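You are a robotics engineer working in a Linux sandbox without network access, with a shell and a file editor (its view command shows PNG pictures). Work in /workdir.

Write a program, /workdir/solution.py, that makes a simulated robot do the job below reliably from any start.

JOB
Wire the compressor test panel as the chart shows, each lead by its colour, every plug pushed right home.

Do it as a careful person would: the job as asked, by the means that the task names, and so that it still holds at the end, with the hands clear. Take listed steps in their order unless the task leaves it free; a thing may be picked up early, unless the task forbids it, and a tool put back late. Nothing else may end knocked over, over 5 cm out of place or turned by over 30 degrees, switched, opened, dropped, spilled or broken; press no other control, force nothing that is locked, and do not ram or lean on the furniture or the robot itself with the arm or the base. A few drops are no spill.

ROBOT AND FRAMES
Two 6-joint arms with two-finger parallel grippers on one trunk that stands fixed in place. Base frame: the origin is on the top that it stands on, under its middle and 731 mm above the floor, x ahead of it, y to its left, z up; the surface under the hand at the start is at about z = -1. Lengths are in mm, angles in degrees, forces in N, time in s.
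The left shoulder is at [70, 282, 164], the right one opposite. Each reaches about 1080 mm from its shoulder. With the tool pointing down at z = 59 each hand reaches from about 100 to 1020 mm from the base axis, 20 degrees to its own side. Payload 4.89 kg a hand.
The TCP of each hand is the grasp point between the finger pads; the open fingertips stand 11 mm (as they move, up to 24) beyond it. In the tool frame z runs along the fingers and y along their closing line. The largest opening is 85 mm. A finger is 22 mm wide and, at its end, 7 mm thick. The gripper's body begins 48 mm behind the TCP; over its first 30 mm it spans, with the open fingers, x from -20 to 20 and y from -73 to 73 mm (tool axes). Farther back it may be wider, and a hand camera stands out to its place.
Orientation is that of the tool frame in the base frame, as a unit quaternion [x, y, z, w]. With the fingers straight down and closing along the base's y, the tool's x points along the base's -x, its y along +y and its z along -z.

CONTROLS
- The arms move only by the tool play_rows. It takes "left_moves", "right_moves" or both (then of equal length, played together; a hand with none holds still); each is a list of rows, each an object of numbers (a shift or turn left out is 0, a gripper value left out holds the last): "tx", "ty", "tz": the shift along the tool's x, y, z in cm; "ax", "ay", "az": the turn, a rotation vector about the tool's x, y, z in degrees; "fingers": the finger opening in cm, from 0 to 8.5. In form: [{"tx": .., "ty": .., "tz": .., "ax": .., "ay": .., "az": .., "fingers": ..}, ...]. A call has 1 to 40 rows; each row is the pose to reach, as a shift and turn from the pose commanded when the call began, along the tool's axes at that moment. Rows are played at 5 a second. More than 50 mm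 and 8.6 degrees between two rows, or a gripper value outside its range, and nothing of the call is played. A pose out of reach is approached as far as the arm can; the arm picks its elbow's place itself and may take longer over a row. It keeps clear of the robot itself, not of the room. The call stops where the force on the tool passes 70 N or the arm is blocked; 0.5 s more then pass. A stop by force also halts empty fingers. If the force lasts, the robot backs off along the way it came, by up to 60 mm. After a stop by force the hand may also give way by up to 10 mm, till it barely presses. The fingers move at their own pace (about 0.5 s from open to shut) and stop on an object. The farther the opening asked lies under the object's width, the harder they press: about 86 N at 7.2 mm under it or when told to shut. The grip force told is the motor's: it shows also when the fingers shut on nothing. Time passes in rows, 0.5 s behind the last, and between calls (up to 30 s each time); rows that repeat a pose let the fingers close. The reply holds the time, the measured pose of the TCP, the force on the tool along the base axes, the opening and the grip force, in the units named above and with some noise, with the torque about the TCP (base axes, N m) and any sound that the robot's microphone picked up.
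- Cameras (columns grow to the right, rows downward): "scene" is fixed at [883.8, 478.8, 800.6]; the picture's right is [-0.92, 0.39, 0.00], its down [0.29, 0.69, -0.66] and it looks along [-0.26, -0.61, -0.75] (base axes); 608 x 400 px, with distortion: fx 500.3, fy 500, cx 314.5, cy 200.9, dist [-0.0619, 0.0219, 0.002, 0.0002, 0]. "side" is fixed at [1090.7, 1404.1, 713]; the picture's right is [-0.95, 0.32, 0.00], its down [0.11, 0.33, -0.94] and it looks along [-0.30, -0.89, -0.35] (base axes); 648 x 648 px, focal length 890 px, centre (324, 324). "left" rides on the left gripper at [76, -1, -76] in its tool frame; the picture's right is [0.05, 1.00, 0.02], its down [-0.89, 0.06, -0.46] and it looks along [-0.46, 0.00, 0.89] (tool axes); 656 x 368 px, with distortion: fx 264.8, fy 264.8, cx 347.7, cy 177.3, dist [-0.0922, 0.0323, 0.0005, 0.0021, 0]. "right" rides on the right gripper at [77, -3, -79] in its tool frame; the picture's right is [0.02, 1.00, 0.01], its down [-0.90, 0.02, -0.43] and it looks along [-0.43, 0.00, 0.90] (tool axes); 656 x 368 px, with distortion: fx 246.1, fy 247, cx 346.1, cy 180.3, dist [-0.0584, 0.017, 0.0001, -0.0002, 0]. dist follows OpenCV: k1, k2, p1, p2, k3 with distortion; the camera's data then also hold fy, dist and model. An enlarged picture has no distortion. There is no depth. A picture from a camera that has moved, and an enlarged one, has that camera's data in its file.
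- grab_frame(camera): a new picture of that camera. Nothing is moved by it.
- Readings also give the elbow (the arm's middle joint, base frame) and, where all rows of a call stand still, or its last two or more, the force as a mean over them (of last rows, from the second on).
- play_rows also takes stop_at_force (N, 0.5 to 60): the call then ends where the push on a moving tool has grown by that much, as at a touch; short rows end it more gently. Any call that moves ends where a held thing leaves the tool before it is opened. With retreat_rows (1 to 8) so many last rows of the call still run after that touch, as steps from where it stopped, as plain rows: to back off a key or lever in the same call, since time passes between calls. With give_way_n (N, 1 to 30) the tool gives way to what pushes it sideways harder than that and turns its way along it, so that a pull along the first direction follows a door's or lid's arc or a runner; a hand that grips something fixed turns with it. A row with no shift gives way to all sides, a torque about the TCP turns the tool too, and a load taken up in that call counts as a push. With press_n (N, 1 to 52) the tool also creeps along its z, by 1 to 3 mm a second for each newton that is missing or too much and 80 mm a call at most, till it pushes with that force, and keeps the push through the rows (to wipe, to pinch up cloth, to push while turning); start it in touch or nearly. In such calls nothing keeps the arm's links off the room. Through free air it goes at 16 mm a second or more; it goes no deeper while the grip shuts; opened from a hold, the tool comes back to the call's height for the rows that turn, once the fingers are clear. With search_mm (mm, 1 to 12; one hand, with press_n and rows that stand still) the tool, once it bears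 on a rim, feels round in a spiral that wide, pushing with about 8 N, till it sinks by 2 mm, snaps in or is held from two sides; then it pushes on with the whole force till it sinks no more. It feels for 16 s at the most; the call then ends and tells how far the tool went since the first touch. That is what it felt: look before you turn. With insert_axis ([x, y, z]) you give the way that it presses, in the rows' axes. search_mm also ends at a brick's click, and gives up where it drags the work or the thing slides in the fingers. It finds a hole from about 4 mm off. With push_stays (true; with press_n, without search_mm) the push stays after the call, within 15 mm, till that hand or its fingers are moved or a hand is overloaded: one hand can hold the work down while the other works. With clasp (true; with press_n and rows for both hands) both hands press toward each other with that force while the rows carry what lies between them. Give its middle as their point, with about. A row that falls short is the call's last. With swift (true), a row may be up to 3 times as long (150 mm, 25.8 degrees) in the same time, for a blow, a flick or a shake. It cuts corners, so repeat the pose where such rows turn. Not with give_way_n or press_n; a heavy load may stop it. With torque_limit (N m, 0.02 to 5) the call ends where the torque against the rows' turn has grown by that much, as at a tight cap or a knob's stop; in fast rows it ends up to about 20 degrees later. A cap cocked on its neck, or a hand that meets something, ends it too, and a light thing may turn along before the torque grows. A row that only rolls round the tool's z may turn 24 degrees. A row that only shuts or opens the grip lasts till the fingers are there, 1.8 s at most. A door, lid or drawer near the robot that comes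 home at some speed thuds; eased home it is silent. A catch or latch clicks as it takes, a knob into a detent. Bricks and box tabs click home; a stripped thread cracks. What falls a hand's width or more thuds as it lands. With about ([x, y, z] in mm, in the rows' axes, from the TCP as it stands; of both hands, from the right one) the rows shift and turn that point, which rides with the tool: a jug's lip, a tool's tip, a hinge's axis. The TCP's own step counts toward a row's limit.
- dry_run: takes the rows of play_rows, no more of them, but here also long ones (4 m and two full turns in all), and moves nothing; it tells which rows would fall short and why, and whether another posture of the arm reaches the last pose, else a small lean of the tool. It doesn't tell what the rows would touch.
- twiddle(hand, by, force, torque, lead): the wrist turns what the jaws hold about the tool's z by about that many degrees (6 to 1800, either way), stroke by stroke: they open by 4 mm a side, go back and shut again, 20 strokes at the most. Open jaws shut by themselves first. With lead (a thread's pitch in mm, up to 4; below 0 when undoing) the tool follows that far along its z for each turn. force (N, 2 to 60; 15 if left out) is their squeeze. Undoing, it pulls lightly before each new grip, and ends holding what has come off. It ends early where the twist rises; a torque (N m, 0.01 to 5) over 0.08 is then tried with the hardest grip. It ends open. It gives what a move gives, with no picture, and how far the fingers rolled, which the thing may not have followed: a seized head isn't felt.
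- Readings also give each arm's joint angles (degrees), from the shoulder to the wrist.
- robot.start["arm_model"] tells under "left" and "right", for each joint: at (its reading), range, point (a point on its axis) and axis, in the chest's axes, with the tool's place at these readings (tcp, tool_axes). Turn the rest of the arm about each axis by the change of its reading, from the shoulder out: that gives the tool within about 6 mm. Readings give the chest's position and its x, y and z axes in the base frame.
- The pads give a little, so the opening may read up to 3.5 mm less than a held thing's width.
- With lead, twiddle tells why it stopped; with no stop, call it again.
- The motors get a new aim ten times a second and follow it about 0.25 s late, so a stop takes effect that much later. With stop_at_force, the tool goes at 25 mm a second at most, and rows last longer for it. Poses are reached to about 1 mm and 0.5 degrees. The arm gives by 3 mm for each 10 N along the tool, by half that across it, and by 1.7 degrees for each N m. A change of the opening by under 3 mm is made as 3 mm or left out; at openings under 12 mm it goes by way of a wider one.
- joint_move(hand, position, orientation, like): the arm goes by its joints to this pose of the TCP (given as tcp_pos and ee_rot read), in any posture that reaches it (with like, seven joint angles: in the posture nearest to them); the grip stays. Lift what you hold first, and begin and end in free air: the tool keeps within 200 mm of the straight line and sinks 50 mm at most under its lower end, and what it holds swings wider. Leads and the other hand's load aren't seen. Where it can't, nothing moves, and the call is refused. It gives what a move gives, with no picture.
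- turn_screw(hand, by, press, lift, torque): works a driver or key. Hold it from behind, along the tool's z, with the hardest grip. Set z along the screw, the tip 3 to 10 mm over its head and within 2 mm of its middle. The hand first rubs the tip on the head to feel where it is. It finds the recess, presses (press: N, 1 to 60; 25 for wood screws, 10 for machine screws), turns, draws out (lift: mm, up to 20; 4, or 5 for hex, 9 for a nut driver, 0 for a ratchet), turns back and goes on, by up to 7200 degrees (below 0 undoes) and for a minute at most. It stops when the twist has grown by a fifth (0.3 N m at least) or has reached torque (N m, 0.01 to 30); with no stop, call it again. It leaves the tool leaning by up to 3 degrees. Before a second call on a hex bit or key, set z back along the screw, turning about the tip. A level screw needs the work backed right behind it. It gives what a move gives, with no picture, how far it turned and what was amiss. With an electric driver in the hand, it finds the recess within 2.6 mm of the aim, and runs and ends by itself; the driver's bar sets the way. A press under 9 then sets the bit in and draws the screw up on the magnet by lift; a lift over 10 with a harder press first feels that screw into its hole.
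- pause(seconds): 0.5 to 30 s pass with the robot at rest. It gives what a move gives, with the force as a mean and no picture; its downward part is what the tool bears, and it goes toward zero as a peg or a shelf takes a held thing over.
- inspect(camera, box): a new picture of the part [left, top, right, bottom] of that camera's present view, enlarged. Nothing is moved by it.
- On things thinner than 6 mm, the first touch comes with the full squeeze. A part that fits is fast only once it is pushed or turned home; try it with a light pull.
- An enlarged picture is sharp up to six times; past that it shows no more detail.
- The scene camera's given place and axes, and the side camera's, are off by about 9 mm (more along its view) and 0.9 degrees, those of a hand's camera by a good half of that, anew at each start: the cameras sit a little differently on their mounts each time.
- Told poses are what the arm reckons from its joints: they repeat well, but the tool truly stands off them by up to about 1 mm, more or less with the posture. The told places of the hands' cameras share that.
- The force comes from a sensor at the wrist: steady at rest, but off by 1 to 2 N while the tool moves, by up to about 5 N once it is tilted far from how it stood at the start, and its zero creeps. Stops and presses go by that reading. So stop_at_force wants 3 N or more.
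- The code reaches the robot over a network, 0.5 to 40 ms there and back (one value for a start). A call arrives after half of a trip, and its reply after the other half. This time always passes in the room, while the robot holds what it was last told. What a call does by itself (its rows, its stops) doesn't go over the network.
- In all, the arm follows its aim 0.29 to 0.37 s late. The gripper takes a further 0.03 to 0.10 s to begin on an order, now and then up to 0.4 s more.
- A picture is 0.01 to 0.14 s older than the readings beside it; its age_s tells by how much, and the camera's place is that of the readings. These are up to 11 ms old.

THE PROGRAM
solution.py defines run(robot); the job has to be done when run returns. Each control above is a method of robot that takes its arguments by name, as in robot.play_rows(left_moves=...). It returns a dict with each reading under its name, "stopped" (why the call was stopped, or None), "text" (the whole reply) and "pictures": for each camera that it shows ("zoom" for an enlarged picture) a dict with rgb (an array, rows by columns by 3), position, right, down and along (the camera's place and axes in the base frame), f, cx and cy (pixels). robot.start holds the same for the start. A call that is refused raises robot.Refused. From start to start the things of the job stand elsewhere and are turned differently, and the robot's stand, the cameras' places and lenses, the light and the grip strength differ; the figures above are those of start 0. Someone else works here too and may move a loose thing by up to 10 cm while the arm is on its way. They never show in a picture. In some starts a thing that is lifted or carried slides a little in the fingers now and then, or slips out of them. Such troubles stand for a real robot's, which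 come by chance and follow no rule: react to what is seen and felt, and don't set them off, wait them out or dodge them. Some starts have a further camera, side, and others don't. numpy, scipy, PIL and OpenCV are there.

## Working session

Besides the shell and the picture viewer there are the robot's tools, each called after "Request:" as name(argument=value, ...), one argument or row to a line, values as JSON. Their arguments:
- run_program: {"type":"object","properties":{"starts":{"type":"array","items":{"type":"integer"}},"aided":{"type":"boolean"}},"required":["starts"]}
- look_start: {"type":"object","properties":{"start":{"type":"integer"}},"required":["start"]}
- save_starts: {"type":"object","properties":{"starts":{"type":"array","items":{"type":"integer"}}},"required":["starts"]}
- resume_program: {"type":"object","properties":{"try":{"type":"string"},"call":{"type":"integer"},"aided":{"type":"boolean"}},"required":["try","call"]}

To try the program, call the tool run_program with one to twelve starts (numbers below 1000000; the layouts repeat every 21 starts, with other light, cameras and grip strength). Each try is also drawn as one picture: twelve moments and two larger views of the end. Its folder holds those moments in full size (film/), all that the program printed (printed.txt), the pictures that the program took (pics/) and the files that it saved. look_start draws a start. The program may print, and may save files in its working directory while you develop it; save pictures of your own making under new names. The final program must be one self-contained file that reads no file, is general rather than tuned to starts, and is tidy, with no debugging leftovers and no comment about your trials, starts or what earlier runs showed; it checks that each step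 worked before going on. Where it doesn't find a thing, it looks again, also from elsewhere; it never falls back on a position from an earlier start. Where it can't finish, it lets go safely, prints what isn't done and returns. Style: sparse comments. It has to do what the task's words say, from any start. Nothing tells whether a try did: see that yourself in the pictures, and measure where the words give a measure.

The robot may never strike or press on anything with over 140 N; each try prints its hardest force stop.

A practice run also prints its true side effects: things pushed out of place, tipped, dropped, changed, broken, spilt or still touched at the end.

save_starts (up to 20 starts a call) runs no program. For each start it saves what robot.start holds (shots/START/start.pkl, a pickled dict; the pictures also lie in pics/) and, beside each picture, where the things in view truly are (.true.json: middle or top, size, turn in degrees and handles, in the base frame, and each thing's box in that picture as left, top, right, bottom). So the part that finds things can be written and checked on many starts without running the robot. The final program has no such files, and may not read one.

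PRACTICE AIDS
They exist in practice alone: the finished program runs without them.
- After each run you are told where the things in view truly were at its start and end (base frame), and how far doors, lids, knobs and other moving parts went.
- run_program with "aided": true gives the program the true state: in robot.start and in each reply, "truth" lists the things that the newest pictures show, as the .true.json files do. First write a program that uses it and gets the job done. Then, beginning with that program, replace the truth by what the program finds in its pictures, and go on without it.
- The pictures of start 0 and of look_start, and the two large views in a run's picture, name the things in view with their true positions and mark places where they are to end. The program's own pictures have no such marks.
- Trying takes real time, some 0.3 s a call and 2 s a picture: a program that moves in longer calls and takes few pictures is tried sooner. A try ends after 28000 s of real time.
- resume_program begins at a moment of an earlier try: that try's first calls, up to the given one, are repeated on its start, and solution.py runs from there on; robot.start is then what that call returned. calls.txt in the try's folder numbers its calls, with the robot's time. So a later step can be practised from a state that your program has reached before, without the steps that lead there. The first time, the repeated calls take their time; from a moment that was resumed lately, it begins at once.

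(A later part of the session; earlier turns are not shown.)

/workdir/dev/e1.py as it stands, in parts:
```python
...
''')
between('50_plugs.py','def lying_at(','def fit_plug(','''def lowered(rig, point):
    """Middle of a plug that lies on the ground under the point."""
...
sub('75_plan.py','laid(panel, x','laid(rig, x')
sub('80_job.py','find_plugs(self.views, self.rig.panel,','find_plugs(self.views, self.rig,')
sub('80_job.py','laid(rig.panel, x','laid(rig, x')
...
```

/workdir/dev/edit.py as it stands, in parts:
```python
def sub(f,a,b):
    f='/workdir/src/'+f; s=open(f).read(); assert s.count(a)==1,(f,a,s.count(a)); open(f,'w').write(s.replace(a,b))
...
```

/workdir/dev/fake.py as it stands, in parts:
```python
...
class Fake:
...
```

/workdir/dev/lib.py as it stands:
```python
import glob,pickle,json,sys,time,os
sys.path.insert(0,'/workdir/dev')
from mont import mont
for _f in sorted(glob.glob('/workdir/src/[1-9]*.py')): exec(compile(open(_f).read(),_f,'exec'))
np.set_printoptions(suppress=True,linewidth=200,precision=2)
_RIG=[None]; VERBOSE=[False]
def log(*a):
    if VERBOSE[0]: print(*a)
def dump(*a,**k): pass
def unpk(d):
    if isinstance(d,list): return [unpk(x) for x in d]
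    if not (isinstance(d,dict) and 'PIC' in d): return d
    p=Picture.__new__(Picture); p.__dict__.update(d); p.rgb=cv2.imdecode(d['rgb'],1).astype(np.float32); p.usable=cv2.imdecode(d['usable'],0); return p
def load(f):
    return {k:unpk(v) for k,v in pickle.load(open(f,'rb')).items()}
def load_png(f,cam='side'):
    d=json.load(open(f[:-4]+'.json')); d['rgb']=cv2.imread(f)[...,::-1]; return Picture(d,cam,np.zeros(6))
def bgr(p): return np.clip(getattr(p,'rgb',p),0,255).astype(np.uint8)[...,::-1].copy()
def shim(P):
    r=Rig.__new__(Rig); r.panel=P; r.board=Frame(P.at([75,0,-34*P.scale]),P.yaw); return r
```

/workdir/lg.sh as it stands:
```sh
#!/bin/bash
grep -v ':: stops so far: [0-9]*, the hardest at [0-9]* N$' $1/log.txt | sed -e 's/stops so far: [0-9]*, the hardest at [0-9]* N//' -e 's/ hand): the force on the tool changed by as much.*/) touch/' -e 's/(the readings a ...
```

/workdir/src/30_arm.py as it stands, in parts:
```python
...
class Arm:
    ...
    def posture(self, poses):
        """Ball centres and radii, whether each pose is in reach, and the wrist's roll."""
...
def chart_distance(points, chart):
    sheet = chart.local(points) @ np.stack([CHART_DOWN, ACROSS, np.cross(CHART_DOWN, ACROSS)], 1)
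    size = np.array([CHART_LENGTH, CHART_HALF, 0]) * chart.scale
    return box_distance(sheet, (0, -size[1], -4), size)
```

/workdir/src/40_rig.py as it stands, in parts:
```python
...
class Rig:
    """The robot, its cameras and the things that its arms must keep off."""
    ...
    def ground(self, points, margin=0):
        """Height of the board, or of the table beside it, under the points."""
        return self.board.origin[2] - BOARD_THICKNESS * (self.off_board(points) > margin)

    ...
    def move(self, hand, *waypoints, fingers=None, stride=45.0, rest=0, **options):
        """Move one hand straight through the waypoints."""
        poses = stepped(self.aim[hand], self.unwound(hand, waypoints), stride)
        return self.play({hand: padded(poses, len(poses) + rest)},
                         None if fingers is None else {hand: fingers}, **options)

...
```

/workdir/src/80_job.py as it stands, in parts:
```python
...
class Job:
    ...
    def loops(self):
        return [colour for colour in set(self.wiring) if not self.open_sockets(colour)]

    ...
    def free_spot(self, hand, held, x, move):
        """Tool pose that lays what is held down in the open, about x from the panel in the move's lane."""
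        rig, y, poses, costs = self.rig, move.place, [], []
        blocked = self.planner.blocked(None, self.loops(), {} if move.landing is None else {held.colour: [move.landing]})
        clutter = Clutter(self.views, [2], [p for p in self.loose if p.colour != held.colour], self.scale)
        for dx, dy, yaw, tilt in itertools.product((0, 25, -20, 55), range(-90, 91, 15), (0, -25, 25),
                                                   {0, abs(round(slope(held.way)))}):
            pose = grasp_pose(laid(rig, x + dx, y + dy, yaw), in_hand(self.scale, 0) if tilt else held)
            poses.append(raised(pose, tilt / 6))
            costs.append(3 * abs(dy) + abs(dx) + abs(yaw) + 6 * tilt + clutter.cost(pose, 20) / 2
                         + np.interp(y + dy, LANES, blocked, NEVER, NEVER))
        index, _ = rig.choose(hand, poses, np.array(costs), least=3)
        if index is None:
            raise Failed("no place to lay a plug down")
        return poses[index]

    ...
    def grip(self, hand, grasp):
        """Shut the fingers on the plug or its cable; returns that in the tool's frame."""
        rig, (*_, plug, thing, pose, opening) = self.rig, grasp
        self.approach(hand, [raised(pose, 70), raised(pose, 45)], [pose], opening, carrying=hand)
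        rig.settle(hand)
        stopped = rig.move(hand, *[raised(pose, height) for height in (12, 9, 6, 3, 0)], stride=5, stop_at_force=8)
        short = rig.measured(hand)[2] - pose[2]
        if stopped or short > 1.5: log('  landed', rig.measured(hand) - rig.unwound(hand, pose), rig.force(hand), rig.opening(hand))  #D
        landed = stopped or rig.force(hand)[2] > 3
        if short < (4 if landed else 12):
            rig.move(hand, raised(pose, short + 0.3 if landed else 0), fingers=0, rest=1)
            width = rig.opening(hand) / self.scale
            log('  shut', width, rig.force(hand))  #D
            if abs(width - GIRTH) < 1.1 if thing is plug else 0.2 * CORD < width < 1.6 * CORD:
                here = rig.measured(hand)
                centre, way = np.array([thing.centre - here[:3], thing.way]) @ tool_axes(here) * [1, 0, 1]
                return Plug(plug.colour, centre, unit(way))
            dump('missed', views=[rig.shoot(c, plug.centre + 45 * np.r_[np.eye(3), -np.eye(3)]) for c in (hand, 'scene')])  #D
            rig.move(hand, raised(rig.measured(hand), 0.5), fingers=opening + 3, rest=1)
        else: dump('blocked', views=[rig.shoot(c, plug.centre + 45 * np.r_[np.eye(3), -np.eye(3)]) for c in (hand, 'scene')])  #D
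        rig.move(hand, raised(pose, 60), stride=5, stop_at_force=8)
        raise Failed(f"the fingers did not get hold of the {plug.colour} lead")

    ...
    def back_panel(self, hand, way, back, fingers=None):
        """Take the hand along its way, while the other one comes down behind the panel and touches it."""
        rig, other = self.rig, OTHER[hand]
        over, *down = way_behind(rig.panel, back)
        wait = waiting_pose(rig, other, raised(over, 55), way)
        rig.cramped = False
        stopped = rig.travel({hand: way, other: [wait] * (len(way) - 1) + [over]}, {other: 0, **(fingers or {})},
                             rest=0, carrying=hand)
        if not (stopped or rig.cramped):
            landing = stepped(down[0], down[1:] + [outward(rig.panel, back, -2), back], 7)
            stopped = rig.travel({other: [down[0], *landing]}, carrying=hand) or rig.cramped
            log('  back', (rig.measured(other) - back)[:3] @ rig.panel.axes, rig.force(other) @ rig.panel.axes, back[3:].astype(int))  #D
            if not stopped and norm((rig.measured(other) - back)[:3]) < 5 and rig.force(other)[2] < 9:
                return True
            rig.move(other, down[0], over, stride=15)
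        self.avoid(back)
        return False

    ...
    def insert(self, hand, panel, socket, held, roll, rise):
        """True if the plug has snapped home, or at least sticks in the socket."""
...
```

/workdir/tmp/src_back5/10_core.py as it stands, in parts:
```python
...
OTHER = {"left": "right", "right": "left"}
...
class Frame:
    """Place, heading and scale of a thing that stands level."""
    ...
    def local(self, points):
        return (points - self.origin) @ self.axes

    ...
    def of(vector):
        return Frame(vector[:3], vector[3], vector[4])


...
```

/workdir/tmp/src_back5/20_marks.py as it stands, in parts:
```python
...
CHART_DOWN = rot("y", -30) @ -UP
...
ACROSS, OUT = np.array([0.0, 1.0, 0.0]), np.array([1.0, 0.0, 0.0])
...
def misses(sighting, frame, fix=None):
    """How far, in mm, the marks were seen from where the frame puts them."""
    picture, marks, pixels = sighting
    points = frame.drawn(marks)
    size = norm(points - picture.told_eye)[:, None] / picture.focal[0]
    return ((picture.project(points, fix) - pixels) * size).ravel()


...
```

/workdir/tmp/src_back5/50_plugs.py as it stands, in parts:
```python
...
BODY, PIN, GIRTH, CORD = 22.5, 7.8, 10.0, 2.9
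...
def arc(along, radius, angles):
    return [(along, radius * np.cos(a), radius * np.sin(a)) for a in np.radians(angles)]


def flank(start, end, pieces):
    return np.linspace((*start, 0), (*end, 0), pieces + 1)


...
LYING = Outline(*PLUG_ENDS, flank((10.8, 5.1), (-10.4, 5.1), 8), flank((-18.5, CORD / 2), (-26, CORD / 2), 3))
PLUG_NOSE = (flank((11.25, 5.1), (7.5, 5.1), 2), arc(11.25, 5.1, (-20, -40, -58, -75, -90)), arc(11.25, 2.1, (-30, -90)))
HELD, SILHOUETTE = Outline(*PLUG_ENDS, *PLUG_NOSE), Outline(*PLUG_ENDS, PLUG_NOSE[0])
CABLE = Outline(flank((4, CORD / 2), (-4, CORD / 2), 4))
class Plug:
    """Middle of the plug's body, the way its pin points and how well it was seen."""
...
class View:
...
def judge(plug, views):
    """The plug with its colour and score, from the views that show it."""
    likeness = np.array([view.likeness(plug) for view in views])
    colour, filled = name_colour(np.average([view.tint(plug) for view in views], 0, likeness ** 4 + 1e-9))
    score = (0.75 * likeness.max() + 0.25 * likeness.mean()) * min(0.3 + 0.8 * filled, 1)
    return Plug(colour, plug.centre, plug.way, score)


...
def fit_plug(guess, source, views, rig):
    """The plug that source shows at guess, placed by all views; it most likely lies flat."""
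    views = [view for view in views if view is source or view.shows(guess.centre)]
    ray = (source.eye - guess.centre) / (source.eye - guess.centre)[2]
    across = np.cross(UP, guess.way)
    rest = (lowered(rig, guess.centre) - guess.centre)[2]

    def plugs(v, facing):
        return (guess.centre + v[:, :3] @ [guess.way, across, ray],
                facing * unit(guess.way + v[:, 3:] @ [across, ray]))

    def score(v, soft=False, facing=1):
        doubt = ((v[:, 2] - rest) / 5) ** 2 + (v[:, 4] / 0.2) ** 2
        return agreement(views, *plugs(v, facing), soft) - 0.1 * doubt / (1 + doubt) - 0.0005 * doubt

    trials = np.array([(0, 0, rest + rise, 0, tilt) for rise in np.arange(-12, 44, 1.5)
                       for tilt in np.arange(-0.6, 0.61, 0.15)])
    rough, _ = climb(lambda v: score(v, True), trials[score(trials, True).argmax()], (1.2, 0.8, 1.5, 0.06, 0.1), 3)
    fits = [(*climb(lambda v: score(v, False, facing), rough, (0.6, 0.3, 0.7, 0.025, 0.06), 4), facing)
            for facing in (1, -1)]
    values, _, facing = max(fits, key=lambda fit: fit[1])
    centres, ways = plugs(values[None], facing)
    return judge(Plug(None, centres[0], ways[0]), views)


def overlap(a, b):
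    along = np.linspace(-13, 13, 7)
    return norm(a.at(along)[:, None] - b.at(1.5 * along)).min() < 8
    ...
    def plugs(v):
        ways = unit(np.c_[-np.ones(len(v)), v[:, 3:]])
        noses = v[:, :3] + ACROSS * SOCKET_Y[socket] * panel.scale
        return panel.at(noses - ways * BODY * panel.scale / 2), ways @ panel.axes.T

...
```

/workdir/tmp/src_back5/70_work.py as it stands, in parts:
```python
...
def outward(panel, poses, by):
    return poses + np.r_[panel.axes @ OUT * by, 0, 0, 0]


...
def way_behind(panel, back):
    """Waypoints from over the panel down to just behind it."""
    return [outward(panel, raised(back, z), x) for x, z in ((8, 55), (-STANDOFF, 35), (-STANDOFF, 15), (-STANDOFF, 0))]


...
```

View /workdir/runs/038_start97/film.png

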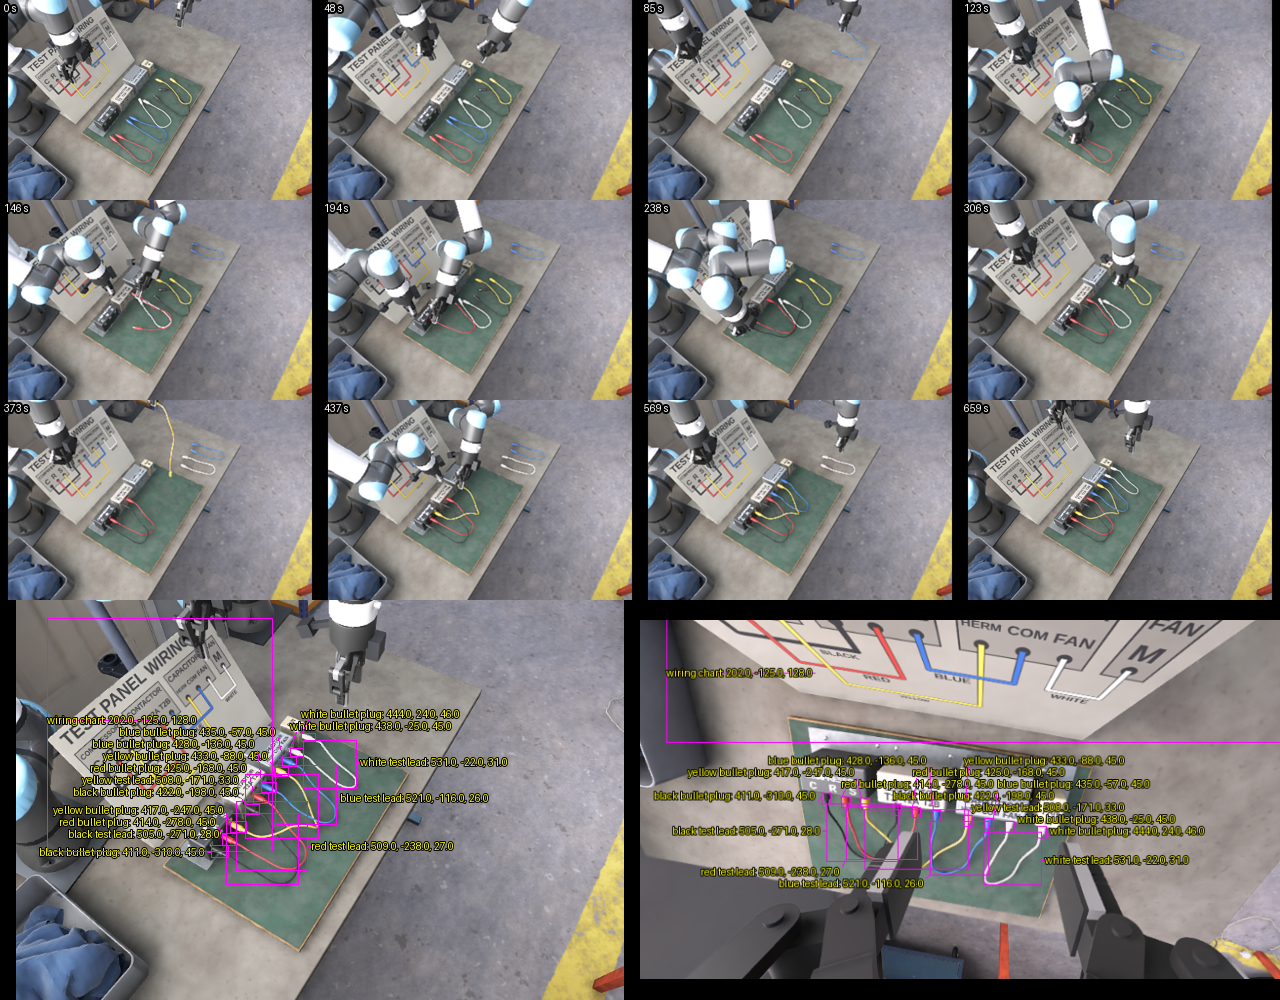

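```bash
cd /workdir && echo 97; ./lg.sh runs/038_start97 200 | awk '$1>215 && $1<262'; echo 89; ./lg.sh runs/038_start89 220 | grep -v seat | awk '$1>520'; echo 85; ./lg.sh runs/038_start85 220 | grep -v seat | awk '($1>130 && $1<185) || ($1>519 && $1<580)'; cat dev/show.py dev/ortho.py
```

```text
97
220.8 shut 9.97 [-1. 0.3 0.2]
220.8 hoist 114 114 0 False [[0, 0], [0, 0], [0, 0], [0, 0], [0, 0], [0, 0]]
241.1 back [-0.21 -0.28 0.23] [-2.44 -2.4 2.3 ] [-36 -31 -12]
241.1 held 0.89 [-0.33 0. 0.3 ] -0.12 [-6 10 -1]
244.2 push 0 [2.5 0. 0. ] 6.57 [ 6.35 -0.06 -0.91] [10.98 -2.64 -4.6 ] [-5.78 0.33 2.6 ] 92.3
245.3 push 1 [-1.5 -0.79 -2.18] 5.6 [ 5.3 0.15 -0.93] [16.94 -0.22 -1.2 ] [-20.82 -0.23 6. ] 92.2
246.4 push 2 [-5.5 -0.86 -3.34] 3.79 [ 3.52 -0.02 -0.87] [23.01 -1.32 0.3 ] [-25.52 1.23 6.8 ] 91.8
248.8 :: heard: snap
248.8 push 3 [-9.5 -1.25 -4.05] -0.12 [-0.31 -0.41 -1.12] [23.96 -0. 1.7 ] [-32.68 0.49 8.7 ] 91.3
250.7 :: the right forearm leant on something, up to 6 N
252.0 :: the right forearm leant on something, up to 5 N
252.0 way 1 13 [ 45.61 500. 25.29 500. 11.91]
255.7 loose whi0.94(62,20,-32,0) yel0.93(102,181,-32,-10) blu0.90(81,457,-43,9) blu0.89(100,411,-45,-4) yel0.88(48,148,-32,0) whi0.81(39,10,-32,-30) bla0.75(109,61,-32,-40)
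255.7 grasp 216 black left 3 None 70.0 [109 61 -32] 0 plug 10.36 [-47 0 0] 19.13
89
523.4 loose whi0.86(87,322,-52,-23) whi0.85(79,279,-47,15)
523.4 grasp 282 white right 8 280.0 280.0 [ 79 279 -47] 8 plug 19.4 [47 0 0] 20.19
537.0 close [('white', 0.55, 6), ('white', 0.79, 4), ('white', 0.73, 6), ('white', 0.8, 4)]
537.0 grasp 286 white right 8 280.0 280.0 [ 76 281 -45] 0 plug 27.15 [48 6 -5] 20.19
542.9 shut 10.09 [-0.3 -0.1 -0.4]
542.9 hoist 322 322 0 False [[0, 0], [0, 0], [0, 0], [0, 0], [0, 0], [0, 0]]
555.7 attempts 383
555.7 way 7 42 [ 73.04 500. 68.38 500. 20.82]
570.9 back [-1.16 0.21 -0.14] [-5.93 -0.35 -1.2 ] [-27 -25 -16]
570.9 held 0.71 [-0.29 0. -0.38] 1.74 [32 25 15]
570.9 local 5 [-1.56 0.5 -0.01 0.32 -0. ]
573.9 push 0 [2.5 0. 0. ] 4.2 [ 4.28 -0.52 -0.05] [ 6.62 -2.82 -1.8 ] [-10.58 -0.93 -1.2 ] 72.7
574.9 :: heard: snap
574.9 push 1 [-1.5 -0.85 -1.34] 0.56 [ 0.62 -0.64 -0.1 ] [7.73 0.75 2. ] [-15.98 1.58 0. ] 72.5
580.8 loose whi0.84(172,294,-52,-64)
580.8 FAILED the white lead is out of reach
593.4 loose whi0.82(171,295,-52,-64)
593.4 FAILED the white lead is out of reach
604.4 loose whi0.86(171,294,-52,-64)
604.4 FAILED the white lead is out of reach
615.5 loose whi0.86(172,295,-52,-63)
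615.5 FAILED the white lead is out of reach
627.6 loose whi0.86(172,295,-52,-64)
627.6 FAILED the white lead is out of reach
639.6 loose whi0.82(170,292,-47,-65)
639.6 grasp 138 white right 9 None 280.0 [170 292 -47] 0 plug 23.75 [-32 0 0] 20.19
652.0 close [('white', 0.9, 3), ('white', 0.91, 4), ('white', 0.88, 4), ('white', 0.89, 4)]
652.0 grasp 122 white right 9 None 280.0 [168 295 -47] 0 plug 8.03 [-33 -1 -1] 20.19
658.0 shut 10.09 [-0.2 -0.1 0. ]
658.0 way 4 25 [ 57.01 500. 55.27 500. 22.9 ]
667.2 back [-1.75 0.2 -0.4 ] [-10.31 -0.52 1.2 ] [-27 -16 -29]
667.2 held 0.77 [-0.4 0. -0.47] -1.65 [32 16 10]
667.2 local 3 [-1.81 1.01 -0. 0.43 -0. ]
670.1 push 0 [2.5 0. 0. ] 4.43 [ 4.57 -0.56 -0.42] [ 5.46 -1.12 -1.3 ] [-14.67 1.21 2. ] 73.3
671.2 :: heard: snap
671.2 push 1 [-1.5 -0.34 -1.19] -0.21 [ 0.09 -0.44 -0.41] [ 5.4 -0.85 1. ] [-19.72 1.48 1.3 ] 73.0
677.1 loose
688.1 withdrawn [([90.05]), ([90.84])]
85
136.9 loose blu0.94(81,460,-47,5) red0.89(105,-199,-35,22) yel0.87(61,162,-36,25) blu0.87(120,419,-49,1) red0.86(72,-193,-35,37) yel0.84(105,155,-36,47) whi0.80(86,308,-46,7) bla0.71(53,117,-36,0) bla0.68(65,78,-36,22) w
136.9 grasp 305 red right 1 -80.0 -80.0 [ 105 -199 -35] 0 plug 56.67 [20 0 0] 24.58
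149.7 close [('red', 0.95, 1), ('red', 0.96, 1), ('red', 0.43, 11), ('red', 0.95, 1), ('red', 0.95, 1), ('red', 0.42, 11)]
149.7 grasp 291 red right 1 -80.0 -80.0 [ 105 -198 -35] 0 plug 42.39 [30 0 0] 20.71
155.9 shut 10.08 [0. 1. 0.]
155.9 hoist -193 -193 0 False [[0, 0], [0, 0], [0, 0], [0, 0], [0, 0], [0, 0]]
159.1 :: heard: thud stopped in row 13 (right hand): the held thing left the tool; the commanded pose is now the measured one
159.1 FAILED a lead slipped out of the fingers
162.4 loose blu0.91(82,460,-48,5) blu0.88(120,419,-48,0) yel0.87(61,162,-36,25) red0.85(71,-181,-34,-14) yel0.84(105,155,-36,47) red0.79(71,-204,-34,6) whi0.76(86,308,-46,7) bla0.71(53,117,-36,0) bla0.69(65,78,-36,22) wh
162.4 grasp 537 red right 1 -80.0 -80.0 [ 71 -181 -34] 8 plug 284.31 [-5 0 4] 18.21
180.6 close [('red', 0.95, 1), ('red', 0.95, 1), ('red', 0.94, 22), ('red', 0.95, 1), ('red', 0.95, 1), ('red', 0.94, 22)]
180.6 grasp 591 red right 1 -80.0 -80.0 [ 71 -180 -35] 8 plug 338.72 [-6 0 5] 18.21
520.2 loose whi0.77(86,308,-47,7) whi0.56(89,331,-51,-46)
520.2 grasp 463 white left 8 280.0 280.0 [ 86 308 -47] 32 plug 149.61 [ 36 -10 14] 27.32
540.8 close [('white', 0.86, 3), ('white', 0.87, 3), ('white', 0.63, 22), ('white', 0.88, 3), ('white', 0.64, 22), ('white', 0.87, 3)]
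540.8 grasp 442 white left 8 280.0 280.0 [ 85 308 -44] 24 plug 155.73 [36 -5 7] 26.22
548.8 :: stopped in row 11 (left) touch
548.8 landed [ 0.34 0.18 2.73 -0.18 -0.04 -0.22] [-0.3 -0.6 1.6] 26.0
549.7 :: stopped in row 2 (left hand): the force on the tool passed its limit at 70 N 
549.7 shut 0.0 [-0.6 -0.7 2.4]
554.2 FAILED the fingers did not get hold of the white lead
557.7 loose whi0.82(84,310,-48,16) whi0.59(91,344,-51,-51)
557.7 grasp 386 white right 8 280.0 280.0 [ 91 344 -51] 8 plug 78.04 [-52 7 5] 24.59
571.8 close [('white', 0.77, 4), ('white', 0.78, 4), ('white', 0.77, 4), ('white', 0.77, 4)]
571.8 grasp 275 white right 8 280.0 280.0 [ 89 342 -47] 8 plug 48.75 [-54 6 4] 24.59
577.9 shut 10.08 [0.6 0. 0.8]
577.9 hoist 310 310 5 False [[0, 0], [30, 5], [15, 2], [0, 0], [15, 2], [0, 0]]
from lib import *
# show.py run cols scale name:idx ...
run,cols,scale=sys.argv[1],int(sys.argv[2]),float(sys.argv[3])
ims=[];lab=[]
for a in sys.argv[4:]:
    n,_,i=a.partition(':')
    for f in sorted(glob.glob(f'/workdir/runs/{run}/d*{n}*.pkl')):
        d=load(f)
        for k,v in enumerate(d['views']):
            if i=='' or str(k) in i.split(','):
                im=bgr(v); im=cv2.resize(im,(656,int(im.shape[0]*656/im.shape[1])),interpolation=cv2.INTER_AREA)[:400]
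                ims.append(im); lab.append(os.path.basename(f)[:-4]+' '+v.camera)
print(len(ims), v.size)
mont(ims,cols,'/workdir/tmp/m.png',scale,lab)
from lib import *
def ortho(d,step=0.8,z=None):
    P=Frame.of(d['panel']); z=-29*P.scale if z is None else z
    W,H=int(780/step),int(290/step)
    g=grid(P.at([105,100,z]),P.axes@ACROSS*step,P.axes@OUT*step,W,H)
    out=np.zeros((H,W,3),np.float32); best=np.full((H,W),1e9)
    for v in d['views']:
        im,seen=v.sample(g); c=np.where(seen,norm(g-v.pose()[0]),1e9)
        m=c<best; out[m]=im[m]; best[m]=c[m]
    return out
if __name__=='__main__':
    fs=sorted(glob.glob(f'/workdir/runs/{sys.argv[1]}/d*survey.pkl'))
    if len(sys.argv)>3: fs=[fs[int(i)] for i in sys.argv[3].split(',')]
    step=float(sys.argv[2]) if len(sys.argv)>2 else 1.0
    ds=[load(f) for f in fs]
    mont([bgr(ortho(d,step)) for d in ds],max(1,int(2.5*step)),'/workdir/tmp/m.png',1,[os.path.basename(f)[:4]+' t=%.0f'%d['time'] for f,d in zip(fs,ds)])
```

```bash
cd /workdir && for d in runs/02[4-9]_* runs/03[4-8]_*; do [ -f $d/log.txt ] && ./lg.sh $d 150 | grep -v "::" | grep -B1 -A1 landed | grep -v '^--' | tr '\n' '|' | sed "s#^#${d:5} #" | fold -w 330 | cut -c1-330 && echo; done | grep -v '^$' | tail -24; ls runs/038_start85/*missed* runs/038_start85/*hover* | tail -5; ls runs/038_start97/*survey* | tail -1
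```

```text
025_start44 232.1 grasp 285 blue right 7 10.0 10.0 [ 87 -99 -32] 0 plug 40.07 [46 1 -1] 19.31|236.6 landed [ 0.36 0.3 1.95 -0.02 -0.12 0.3 ] [-1.3 -1.4 7. ] 18.8|237.6 shut 10.17 [-0.4 0.6 2.8]|
025_start50 545.0 grasp 305 white right 8 190.0 190.0 [ 94 250 -40] 0 plug 83.51 [ 21 4 -10] 19.12|550.1 landed [ 0.17 0.1 7.63 -0.04 -0.14 0.13] [0.3 0.2 0.3] 18.9|553.6 FAILED the fingers did not get hold of the white lead|
025_start51 163.0 grasp 455 red left 1 -70.0 -70.0 [ 80 -184 -36] 0 plug 150.42 [-43 1 1] 33.18|167.8 landed [-0.05 -0.13 1.74 0.1 0.04 -0.2 ] [-0.8 -0.1 1.8] 32.8|168.8 shut 9.93 [4. 6.4 7.7]|
027_start56 502.7 grasp 421 black left 3 -210.0 -210.0 [ 81 -208 -29] 8 plug 90.42 [-9 -1 -7] 23.83|509.1 landed [ 1.08 -0.28 5.11 -0.1 -0.35 -0.48] [-1.1 -0.6 2.8] 24.0|512.0 FAILED the fingers did not get hold of the black lead|526.5 grasp 589 black left 3 -210.0 -210.0 [ 81 -208 -29] 0 plug 261.88 [ 40 9 -11] 38.41|535.5 land
ed [ 1.3 -0.98 3.84 -0.04 -0.61 -0.37] [ 2.7 -2.2 7.4] 39.3|536.5 shut 0.0 [ 2.5 1.7 10.5]|601.5 grasp 774 black right 3 -210.0 -210.0 [ 87 -206 -31] 32 plug 293.28 [-9 3 21] 27.96|608.3 landed [ 0.17 -1.42 6.39 -0.13 -0.16 0.06] [-1.4 -1.8 4.1] 27.9|611.2 FAILED the fingers did not get hold of the black lead|695.1 grasp 670 bla
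ck left 3 -210.0 -210.0 [ 77 -208 -27] 0 plug 343.2 [ 7 2 -21] 19.95|700.1 landed [ 0.47 -0.25 7.77 -0.12 -0.16 -0.01] [ 0.9 -0.1 2.8] 20.1|703.0 FAILED the fingers did not get hold of the black lead|716.2 grasp 780 black right None -340.0 -290.0 [ 144 -203 -34] 0 cable 37.99 [-2 0 0] 13.65|722.6 landed [ 0.27 0.56 3.43 0.1 -0.2
3 -0.22] [-0.7 -1. 2.1] 14.1|723.6 shut 1.76 [-0.4 -0.8 0.4]|
035_start59 301.6 grasp 379 yellow left 2 60.0 60.0 [121 163 -31] 0 plug 97.76 [15 0 0] 17.45|307.0 landed [ 0.21 -0.55 1.55 0.1 0.2 -0.05] [ 0.2 -1.4 3.2] 17.9|308.7 shut 10.05 [-0.1 0.4 0.8]|
037_start72 59.2 grasp 342 white left None 330.0 280.0 [ 68 -4 -37] 16 plug 43.25 [10 -2 15] 20.44|64.4 landed [ 0.39 -1.22 2.99 -0.18 0.01 -0.07] [ 0. -2.8 6.6] 19.6|65.4 shut 10.37 [-0.6 -0.2 0.5]|99.7 grasp 356 blue left None 410.0 460.0 [ 39 -89 -39] 0 plug 89.31 [31 0 0] 20.44|104.7 landed [-0.02 -0.26 1.74 0.03 0.11 -0.48]
 [-0.5 0.1 3.6] 20.0|105.7 shut 9.97 [ 0.2 -0.3 1.8]|147.3 grasp 427 red left 1 -70.0 -70.0 [ 79 -187 -36] 0 plug 116.41 [0 0 0] 19.05|152.8 landed [-0.44 0.06 1.7 -0.16 -0.11 -0.08] [-1.1 1.3 5.2] 18.9|154.4 shut 9.97 [-0.2 0. 2.1]|276.6 grasp 145 black left 3 None 50.0 [ 77 34 -37] 0 plug 16.23 [-52 0 0] 20.45|281.2 landed [ 0
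.1 -0.12 1.65 -0.05 -0.03 -0.09] [-0.2 0.6 4.4] 20.7|282.2 shut 9.97 [-0.5 0.5 1.5]|448.3 grasp 125 blue left 7 None 150.0 [122 143 -36] 0 plug 6.98 [-80 0 0] 20.46|452.9 landed [ 0.21 -0.44 1.5 -0.1 0.2 -0.04] [0.2 2.7 4.7] 20.7|453.9 shut 9.97 [0.2 0.1 0.8]|
038_start85 540.8 grasp 442 white left 8 280.0 280.0 [ 85 308 -44] 24 plug 155.73 [36 -5 7] 26.22|548.8 landed [ 0.34 0.18 2.73 -0.18 -0.04 -0.22] [-0.3 -0.6 1.6] 26.0|549.7 shut 0.0 [-0.6 -0.7 2.4]|
038_start86 233.8 grasp 334 blue right 7 10.0 10.0 [ 85 -105 -32] 8 plug 75.51 [47 -5 5] 19.34|238.9 landed [-0.17 0.29 1.93 0.22 0.25 0.1 ] [-0.6 -1.8 5.7] 18.8|240.0 shut 10.23 [-1.6 0.2 1.2]|
runs/038_start85/d030_hover.pkl
runs/038_start85/d033_hover.pkl
runs/038_start85/d034_missed.pkl
runs/038_start85/d036_hover.pkl
runs/038_start85/d039_hover.pkl
runs/038_start97/d036_survey.pkl
```

```bash
cd /workdir/dev && python show.py 038_start85 2 1 033_hover 034_missed && cp ../tmp/m.png ../tmp/m1.png && python show.py 038_start97 2 1 036_survey:0,3
```

```text
4 [608 397]
2 [656 373]
```

View /workdir/tmp/m1.png

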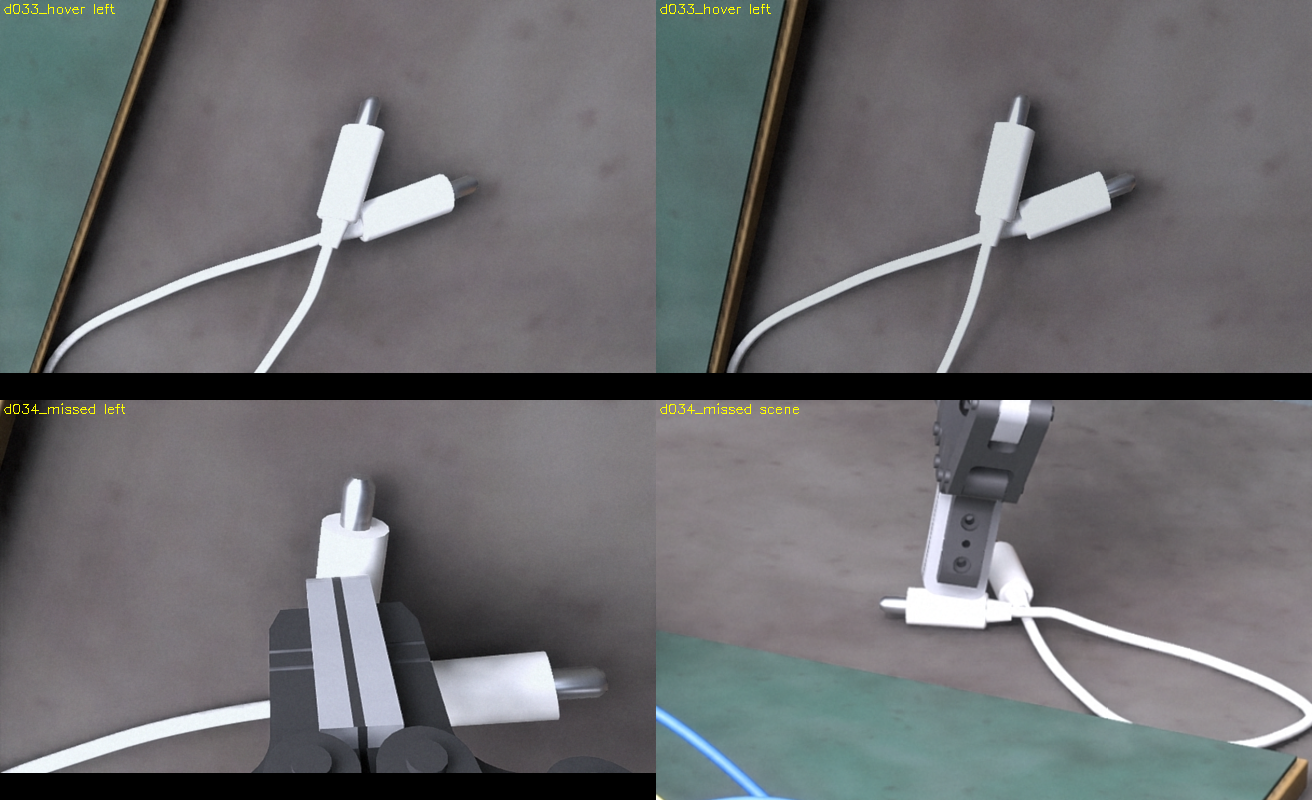

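View /workdir/tmp/m.png

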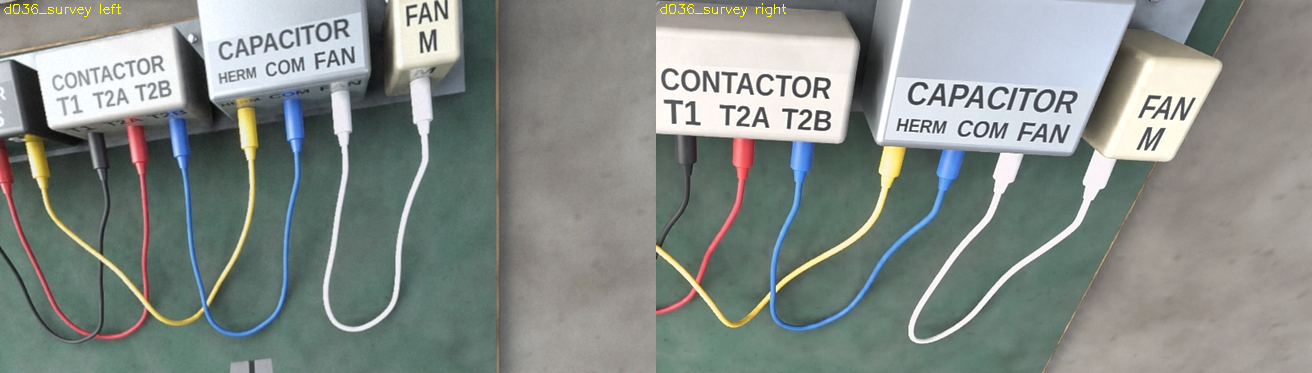

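```bash
cd /workdir/dev && cat fake.py | head -30; cat > ../tmp/t_c97.py <<'EOF'
import sys; sys.path.insert(0,'/workdir/dev')
from fake import *
r=Rig(Fake(13))
rows=[]
for d in sorted(glob.glob('/workdir/runs/03[578]_start*')):
  for f in sorted(glob.glob(d+'/d*held.pkl')):
    D=pickle.load(open(f,'rb')); r.panel,r.chart=Frame.of(D['panel']),Frame.of(D['chart'])
    o=OTHER[D['hand']]; back=D['measured'][o]
    for h,p in ((o,way_behind(r.panel,back)[-1]),):
        b,rad,_,_=r.arms[h].posture(p[None]); g=chart_distance(b[0],r.chart)-rad; k=g.argmin()
        if g.min()<17:
            sheet=r.chart.local(b[0,k])@np.stack([CHART_DOWN,ACROSS,np.cross(CHART_DOWN,ACROSS)],1)
            print(d[-11:],D['time'],h,'gap %.1f ball %d r %d'%(g.min(),k,rad[k]),'sheet',sheet.astype(int),p[3:].astype(int))
EOF
python ../tmp/t_c97.py
```

```text
from lib import *
L=pickle.load(open('/workdir/tmp/layouts.pkl','rb'))
class Fake:
    class Refused(Exception): pass
    def __init__(s,i):
        s.start=pickle.load(open(f'/workdir/shots/{i}/start.pkl','rb')); s.st=dict(s.start); s.t=0
    def play_rows(s,**k):
        st=dict(s.st)
        for h in HANDS:
            if h+'_moves' in k:
                r=k[h+'_moves'][-1]; R=Rotation.from_quat(st[h+'_ee_rot']).as_matrix(); n=len(k[h+'_moves'])
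                st[h+'_tcp_pos']=st[h+'_tcp_pos']+R@[r['tx'],r['ty'],r['tz']]*10
                st[h+'_ee_rot']=Rotation.from_matrix(R@turn([r['ax'],r['ay'],r['az']])).as_quat()
        s.t+=n*.2+.7; s.st=st; return st
L2=pickle.load(open('/workdir/tmp/layouts2.pkl','rb'))
def rig_for(i):
    r=Rig(Fake(i)); r.panel,r.chart=Frame.of(L2[i][0]),Frame.of(L2[i][1]); r.board=shim(r.panel).board; return r
035_start54 270.4 right gap 11.4 ball 64 r 25 sheet [ 211 -109   36] [-35 -41 -11]
035_start54 308.1 right gap 10.5 ball 64 r 25 sheet [190 -15  35] [-35 -31 -12]
035_start54 321.1 right gap 11.3 ball 64 r 25 sheet [190 -15  36] [-35 -31 -12]
035_start54 369.1 right gap 11.3 ball 64 r 25 sheet [190 -15  36] [-35 -31 -13]
035_start54 475.0 right gap 10.7 ball 64 r 25 sheet [190 -16  35] [-35 -31 -12]
035_start54 524.5 right gap 11.3 ball 64 r 25 sheet [191 -15  36] [-35 -31 -12]
035_start54 663.4 right gap 16.4 ball 46 r 15 sheet [ -17 -217  -28] [54 19 -9]
035_start58 569.8 left gap 3.7 ball 38 r 44 sheet [123 175  47] [ 38 -38 -14]
035_start58 626.3 left gap 7.5 ball 75 r 24 sheet [185 206  31] [-50 -48 -16]
035_start69 162.4 right gap 16.4 ball 38 r 44 sheet [61 97 60] [ 62 -37 -33]
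035_start81 278.1 right gap 16.7 ball 31 r 62 sheet [ -1 -95  79] [11 22 20]
035_start81 406.2 right gap 11.3 ball 31 r 62 sheet [  -9 -106   73] [101  22  19]
035_start81 412.2 right gap 13.3 ball 31 r 62 sheet [  -8 -107   75] [101  22  20]
035_start81 418.2 right gap 11.3 ball 31 r 62 sheet [  -9 -107   73] [101  22  20]
035_start81 424.2 right gap 12.1 ball 31 r 62 sheet [  -8 -107   74] [101  22  20]
037_start54 234.1 right gap 3.9 ball 6 r 63 sheet [ -16 -215  -68] [23  0 -7]
037_start54 315.3 right gap 10.4 ball 64 r 25 sheet [ 210 -109   35] [-35 -41 -11]
037_start54 355.2 right gap 8.2 ball 38 r 44 sheet [  26 -186   52] [ 23   8 -16]
037_start54 496.2 right gap 17.0 ball 46 r 15 sheet [ -18 -217  -29] [53 19 -9]
037_start76 186.3 right gap 16.8 ball 50 r 17 sheet [  15 -218  -36] [-36   0  -7]
037_start76 257.7 right gap 13.4 ball 51 r 17 sheet [  15 -194  -34] [113  -1  -8]
037_start76 295.7 right gap 15.4 ball 50 r 17 sheet [  19 -216  -35] [ 53  19 -10]
037_start76 402.1 right gap 15.7 ball 50 r 17 sheet [  16 -218  -35] [-36   8  -9]
037_start76 409.2 right gap 13.2 ball 51 r 17 sheet [  16 -194  -34] [-36   8  -8]
037_start76 504.4 right gap 15.7 ball 38 r 44 sheet [  30 -125   59] [ 53  18 -10]
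037_start78 163.1 right gap 11.7 ball 64 r 25 sheet [184 -75  36] [-38 -31 -11]
037_start78 249.0 right gap 10.4 ball 38 r 44 sheet [  15 -135   54] [-38 -31 -11]
037_start78 286.1 right gap 14.6 ball 6 r 63 sheet [ -25 -215  -77] [21  8 -9]
037_start78 330.0 right gap 12.3 ball 64 r 25 sheet [184 -69  37] [-38 -31 -11]
037_start78 417.8 right gap 15.4 ball 46 r 15 sheet [ -19 -210  -26] [ 51  18 -10]
038_start89 275.6 right gap 15.2 ball 38 r 44 sheet [62 45 59] [ 62 -42 -27]
038_start89 321.3 right gap 16.9 ball 32 r 63 sheet [ -10 -210   79] [92 16 10]
038_start95 239.0 right gap 16.2 ball 49 r 15 sheet [ -18 -111  -29] [60 19  0]
038_start97 186.7 right gap 14.6 ball 50 r 17 sheet [  15 -218  -33] [53  0 -7]
038_start97 241.1 right gap 3.7 ball 64 r 25 sheet [185 -65  28] [-36 -31 -12]
038_start97 282.2 right gap 13.0 ball 44 r 15 sheet [ -18 -218  -22] [ 23  18 -10]
038_start97 388.3 right gap 12.1 ball 51 r 17 sheet [  15 -194  -33] [53  8 -9]
038_start97 483.6 right gap 16.4 ball 44 r 15 sheet [ -17 -212  -30] [ 53  18 -10]
038_start98 192.5 left gap 16.1 ball 49 r 15 sheet [-16 188 -30] [-63 -20  -6]
038_start99 171.1 right gap 13.3 ball 64 r 25 sheet [187 -76  38] [-38 -32 -11]
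038_start99 259.3 right gap 13.1 ball 38 r 44 sheet [  17 -136   57] [-38 -31 -11]
038_start99 299.0 right gap 5.6 ball 38 r 44 sheet [  20 -181   49] [ 21   7 -17]
038_start99 349.3 right gap 13.1 ball 64 r 25 sheet [187 -71  38] [-38 -31 -11]
038_start99 389.0 right gap 14.4 ball 64 r 25 sheet [154 -56  39] [ 21  18 -10]
038_start99 439.6 right gap 11.6 ball 6 r 63 sheet [ -25 -217  -73] [ 51  18 -10]
```

```bash
cd /workdir/dev && python - <<'EOF'
from edit import *
sub('50_plugs.py','''    centres, ways = plugs(values[None], facing)
    return judge(Plug(None, centres[0], ways[0]), views)
''','''    centres, ways = plugs(values[None], facing)
    plug = judge(Plug(None, centres[0], ways[0]), views)
    sunk = rig.ground(plug.centre, -4) + GIRTH / 2 * rig.panel.scale - plug.centre[2]
    plug.centre = plug.centre + ray * max(sunk - 1, 0)
    return plug
''')
sub('50_plugs.py','''PLUG_NOSE = (flank((11.25, 5.1), (7.5, 5.1), 2), arc(11.25, 5.1, (-20, -40, -58, -75, -90)), arc(11.25, 2.1, (-30, -90)))''',
'''PLUG_NOSE = (flank((11.25, 5.1), (7.5, 5.1), 2), arc(11.25, 5.1, (-20, -40, -58, -75, -90)),
             arc(11.25, 2.1, (-30, -90)))''')
sub('80_job.py','''        blocked = self.planner.blocked(None, self.loops(), {} if move.landing is None else {held.colour: [move.landing]})
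''','''        mates = {} if move.landing is None else {held.colour: [move.landing]}
        blocked = self.planner.blocked(None, self.loops(), mates)
''')
sub('80_job.py','''        if short < (4 if landed else 12):
''','''        # Pads that shut above a plug's middle ride up on it.
        too_high = stopped and short > 2.2 and thing is plug and self.misses[plug.colour] < 4
        if short < (4 if landed else 12) and not too_high:
''')
sub('80_job.py','''        over, *down = way_behind(rig.panel, back)
        for _ in range(3):
''','''        over, *down = way_behind(rig.panel, outward(rig.panel, back, 2))
        for _ in range(3):
''')
EOF
cd .. && ./build.sh dev && ./lg.sh runs/038_start86 200 | grep -B6 -A8 cannot | cut -c1-170;  ./lg.sh runs/038_start95 200 | grep -B5 -A4 cannot | cut -c1-170; grep -h "cal " runs/038_*/log.txt | cut -c1-130
```

```text
2084 solution.py
411.2 close [('red', 0.91, 0), ('red', 0.91, 0), ('red', 0.57, 6), ('red', 0.91, 0), ('red', 0.9, 0), ('red', 0.57, 5)]
411.2 grasp 293 red right 4 -190.0 -190.0 [ 55 -138 -33] 0 plug 6.01 [6 0 0] 19.34
417.2 shut 10.23 [ 0. -1.1 0.1]
417.2 hoist -200 -200 0 False [[0, 0], [0, 0], [0, 0], [0, 0], [0, 0], [0, 0]]
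437.3 back [-0.26 -0.3 -0.33] [-0.16 0.52 0.9 ] [-55 -29 -2]
437.3 held 0.74 [-0.4 -0. -0.7] -4.86 [ 4 29 2]
437.3 cannot 0.0 [ 5.88 -0. 19.33] 72.92 26.0
444.1 back [-0.4 -0.63 -0.13] [0.23 0.38 1.8 ] [-55 -29 -2]
444.1 held 0.85 [-0.26 0. -0.28] 0.25 [ 4 20 -3]
447.1 push 0 [2.5 0. 0. ] 4.44 [5.38 0.04 0.04] [ 9.58 1.67 -4.3 ] [-0.28 0.23 1.3 ] 29.8
448.1 push 1 [-1.5 0.5 -2.09] 1.4 [ 2.49 0.3 -0.16] [11.74 -0.02 1.5 ] [-15.62 1.56 4. ] 29.4
449.1 :: heard: snap
449.1 push 2 [-5.5 0.5 -2.44] -0.75 [ 0.24 0.09 -0.08] [17.53 0.78 1.1 ] [-22.91 2. 5.2 ] 29.9
455.0 loose red0.86(103,-182,-32,47) bla0.76(104,402,-43,49) bla0.67(80,463,-46,3)
455.0 grasp 149 red left 1 None -190.0 [ 103 -182 -32] 0 plug 27.71 [42 0 0] 23.22
111.2 grasp 358 red right 4 -100.0 -100.0 [ 94 -178 -31] 0 plug 74.15 [-59 0 0] 17.69
117.7 shut 10.19 [-0.7 0.5 1. ]
117.7 hoist -203 -203 0 False [[0, 0], [0, 0], [0, 0], [0, 0], [0, 0], [0, 0]]
139.0 back [ 0.77 -0.07 -0.09] [0.01 0.6 0.1 ] [-58 -19 -8]
139.0 held 0.68 [-0.64 0. -1.05] -5.32 [ 1 30 0]
139.0 cannot 0.0 [ 5.89 -0. 17.79] 41.53 27.26
146.0 back [ 0.22 -0.74 -0.43] [-1.37 1.13 0.1 ] [-58 -29 -8]
146.0 held 0.76 [0.04 0. 0.03] 0.7 [ 0 20 -4]
149.1 push 0 [2.5 0. 0. ] 5.64 [ 5.08 -0.63 0.1 ] [ 9.7 -0.32 -3. ] [-5.53 3.23 1.1 ] 54.4
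150.2 push 1 [-1.5 -0.1 -1.7] 4.34 [ 3.62 -0.59 0.27] [16.61 0.32 -0.9 ] [-15.99 5.17 2.8 ] 54.8
14.8 53 cal True [454.85 -49.91  53.71   8.61   1.27] [ 188.02 -114.47  263.36    8.93    1.  ] ['black', 'red', 'yellow', 'black'
293.6 812   local 4 [-0.03  1.32  0.    0.19  0.  ]
472.0 1285   local 4 [ 0.63  1.59  0.   -0.03  0.  ]
14.7 51 cal True [472.11   9.07  45.12   5.05   1.13] [195.8  -78.35 259.57  -1.09   1.  ] ['black', 'red', 'yellow', 'black', 're
173.8 463   local 3 [1.19 0.2  0.   0.23 0.  ]
14.5 49 cal True [474.53 -22.63  51.39  12.21   1.26] [171.07 -80.27 261.41  23.74   1.  ] ['black', 'red', 'yellow', 'black', 're
170.2 483   local 3 [ 1.15 -0.48 -0.    0.2  -0.  ]
14.9 50 cal True [349.88 -67.77  49.45  32.86   1.22] [ 136.41 -240.69  260.71   33.08    0.99] ['black', 'red', 'yellow', 'black'
183.4 541   local 4 [ 2.39  1.02 -0.    0.14 -0.  ]
222.3 646   local 4 [-1.12  0.56 -0.    0.09 -0.  ]
275.6 802   local 4 [ 2.7   1.1  -0.    0.08 -0.  ]
321.3 922   local 4 [ 1.45  1.09  0.   -0.09  0.  ]
414.6 1186   local 4 [-1.22  0.36 -0.    0.3  -0.  ]
469.4 1332   local 5 [ 0.58  1.46 -0.    0.05 -0.  ]
512.5 1464   local 4 [-1.84  0.31 -0.    0.18 -0.  ]
570.9 1636   local 5 [-1.56  0.5  -0.01  0.32 -0.  ]
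667.2 1879   local 3 [-1.81  1.01 -0.    0.43 -0.  ]
16.0 61 cal True [336.86 -34.52  50.1   40.24   1.11] [ 149.36 -256.66  265.58   34.4     0.99] ['black', 'red', 'yellow', 'black'
177.2 494   local 3 [ 1.05  1.74 -0.    0.16 -0.  ]
14.9 51 cal True [ 428.43 -108.8    49.18    1.31    1.11] [ 159.58 -133.6   265.11    4.67    1.  ] ['black', 'red', 'yellow', 'b
185.1 560   local 4 [ 0.29  1.26 -0.   -0.15 -0.  ]
15.7 52 cal True [ 421.88 -149.63   45.34   -6.67    1.11] [ 141.6  -118.48  260.59   -8.09    0.99] ['black', 'red', 'yellow', 'b
146.0 425   local 5 [ 1.08  1.55 -0.   -0.13 -0.  ]
186.7 551   local 4 [ 1.04  1.7  -0.   -0.06 -0.  ]
388.3 1167   local 5 [ 0.92  1.09 -0.01 -0.03 -0.  ]
483.6 1435   local 5 [ 0.73  1.21 -0.01  0.02 -0.  ]
597.5 1777   local 6 [ 0.61  1.24 -0.01  0.03 -0.  ]
636.5 1894   local 3 [ 0.83  1.3  -0.    0.18 -0.  ]
15.9 60 cal True [474.43  36.79  48.37  -3.63   1.19] [157.32  50.38 261.54   1.31   1.  ] ['black', 'red', 'yellow', 'black', 're
192.5 560   local 3 [ 1.27 -0.13  0.    0.2   0.  ]
16.5 132 cal True [ 438.08 -180.5    46.74   -8.54    1.27] [156.37 -90.5  258.02 -13.32   1.  ] ['black', 'red', 'yellow', 'black
171.1 600   local 4 [ 1.2   1.63 -0.   -0.13 -0.  ]
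210.2 700   local 4 [ 0.57  1.04 -0.   -0.27 -0.  ]
259.3 843   local 3 [ 1.05  1.3   0.   -0.1   0.  ]
299.0 948   local 4 [ 0.87  0.9   0.   -0.18  0.  ]
349.3 1094   local 5 [ 1.01  1.05 -0.   -0.06 -0.  ]
```

```bash
cd /workdir; df -h /workdir | tail -1; du -sh runs
```

```text
/dev/vda        252G  8.0G   74G  10% /
6.2G	runs
```

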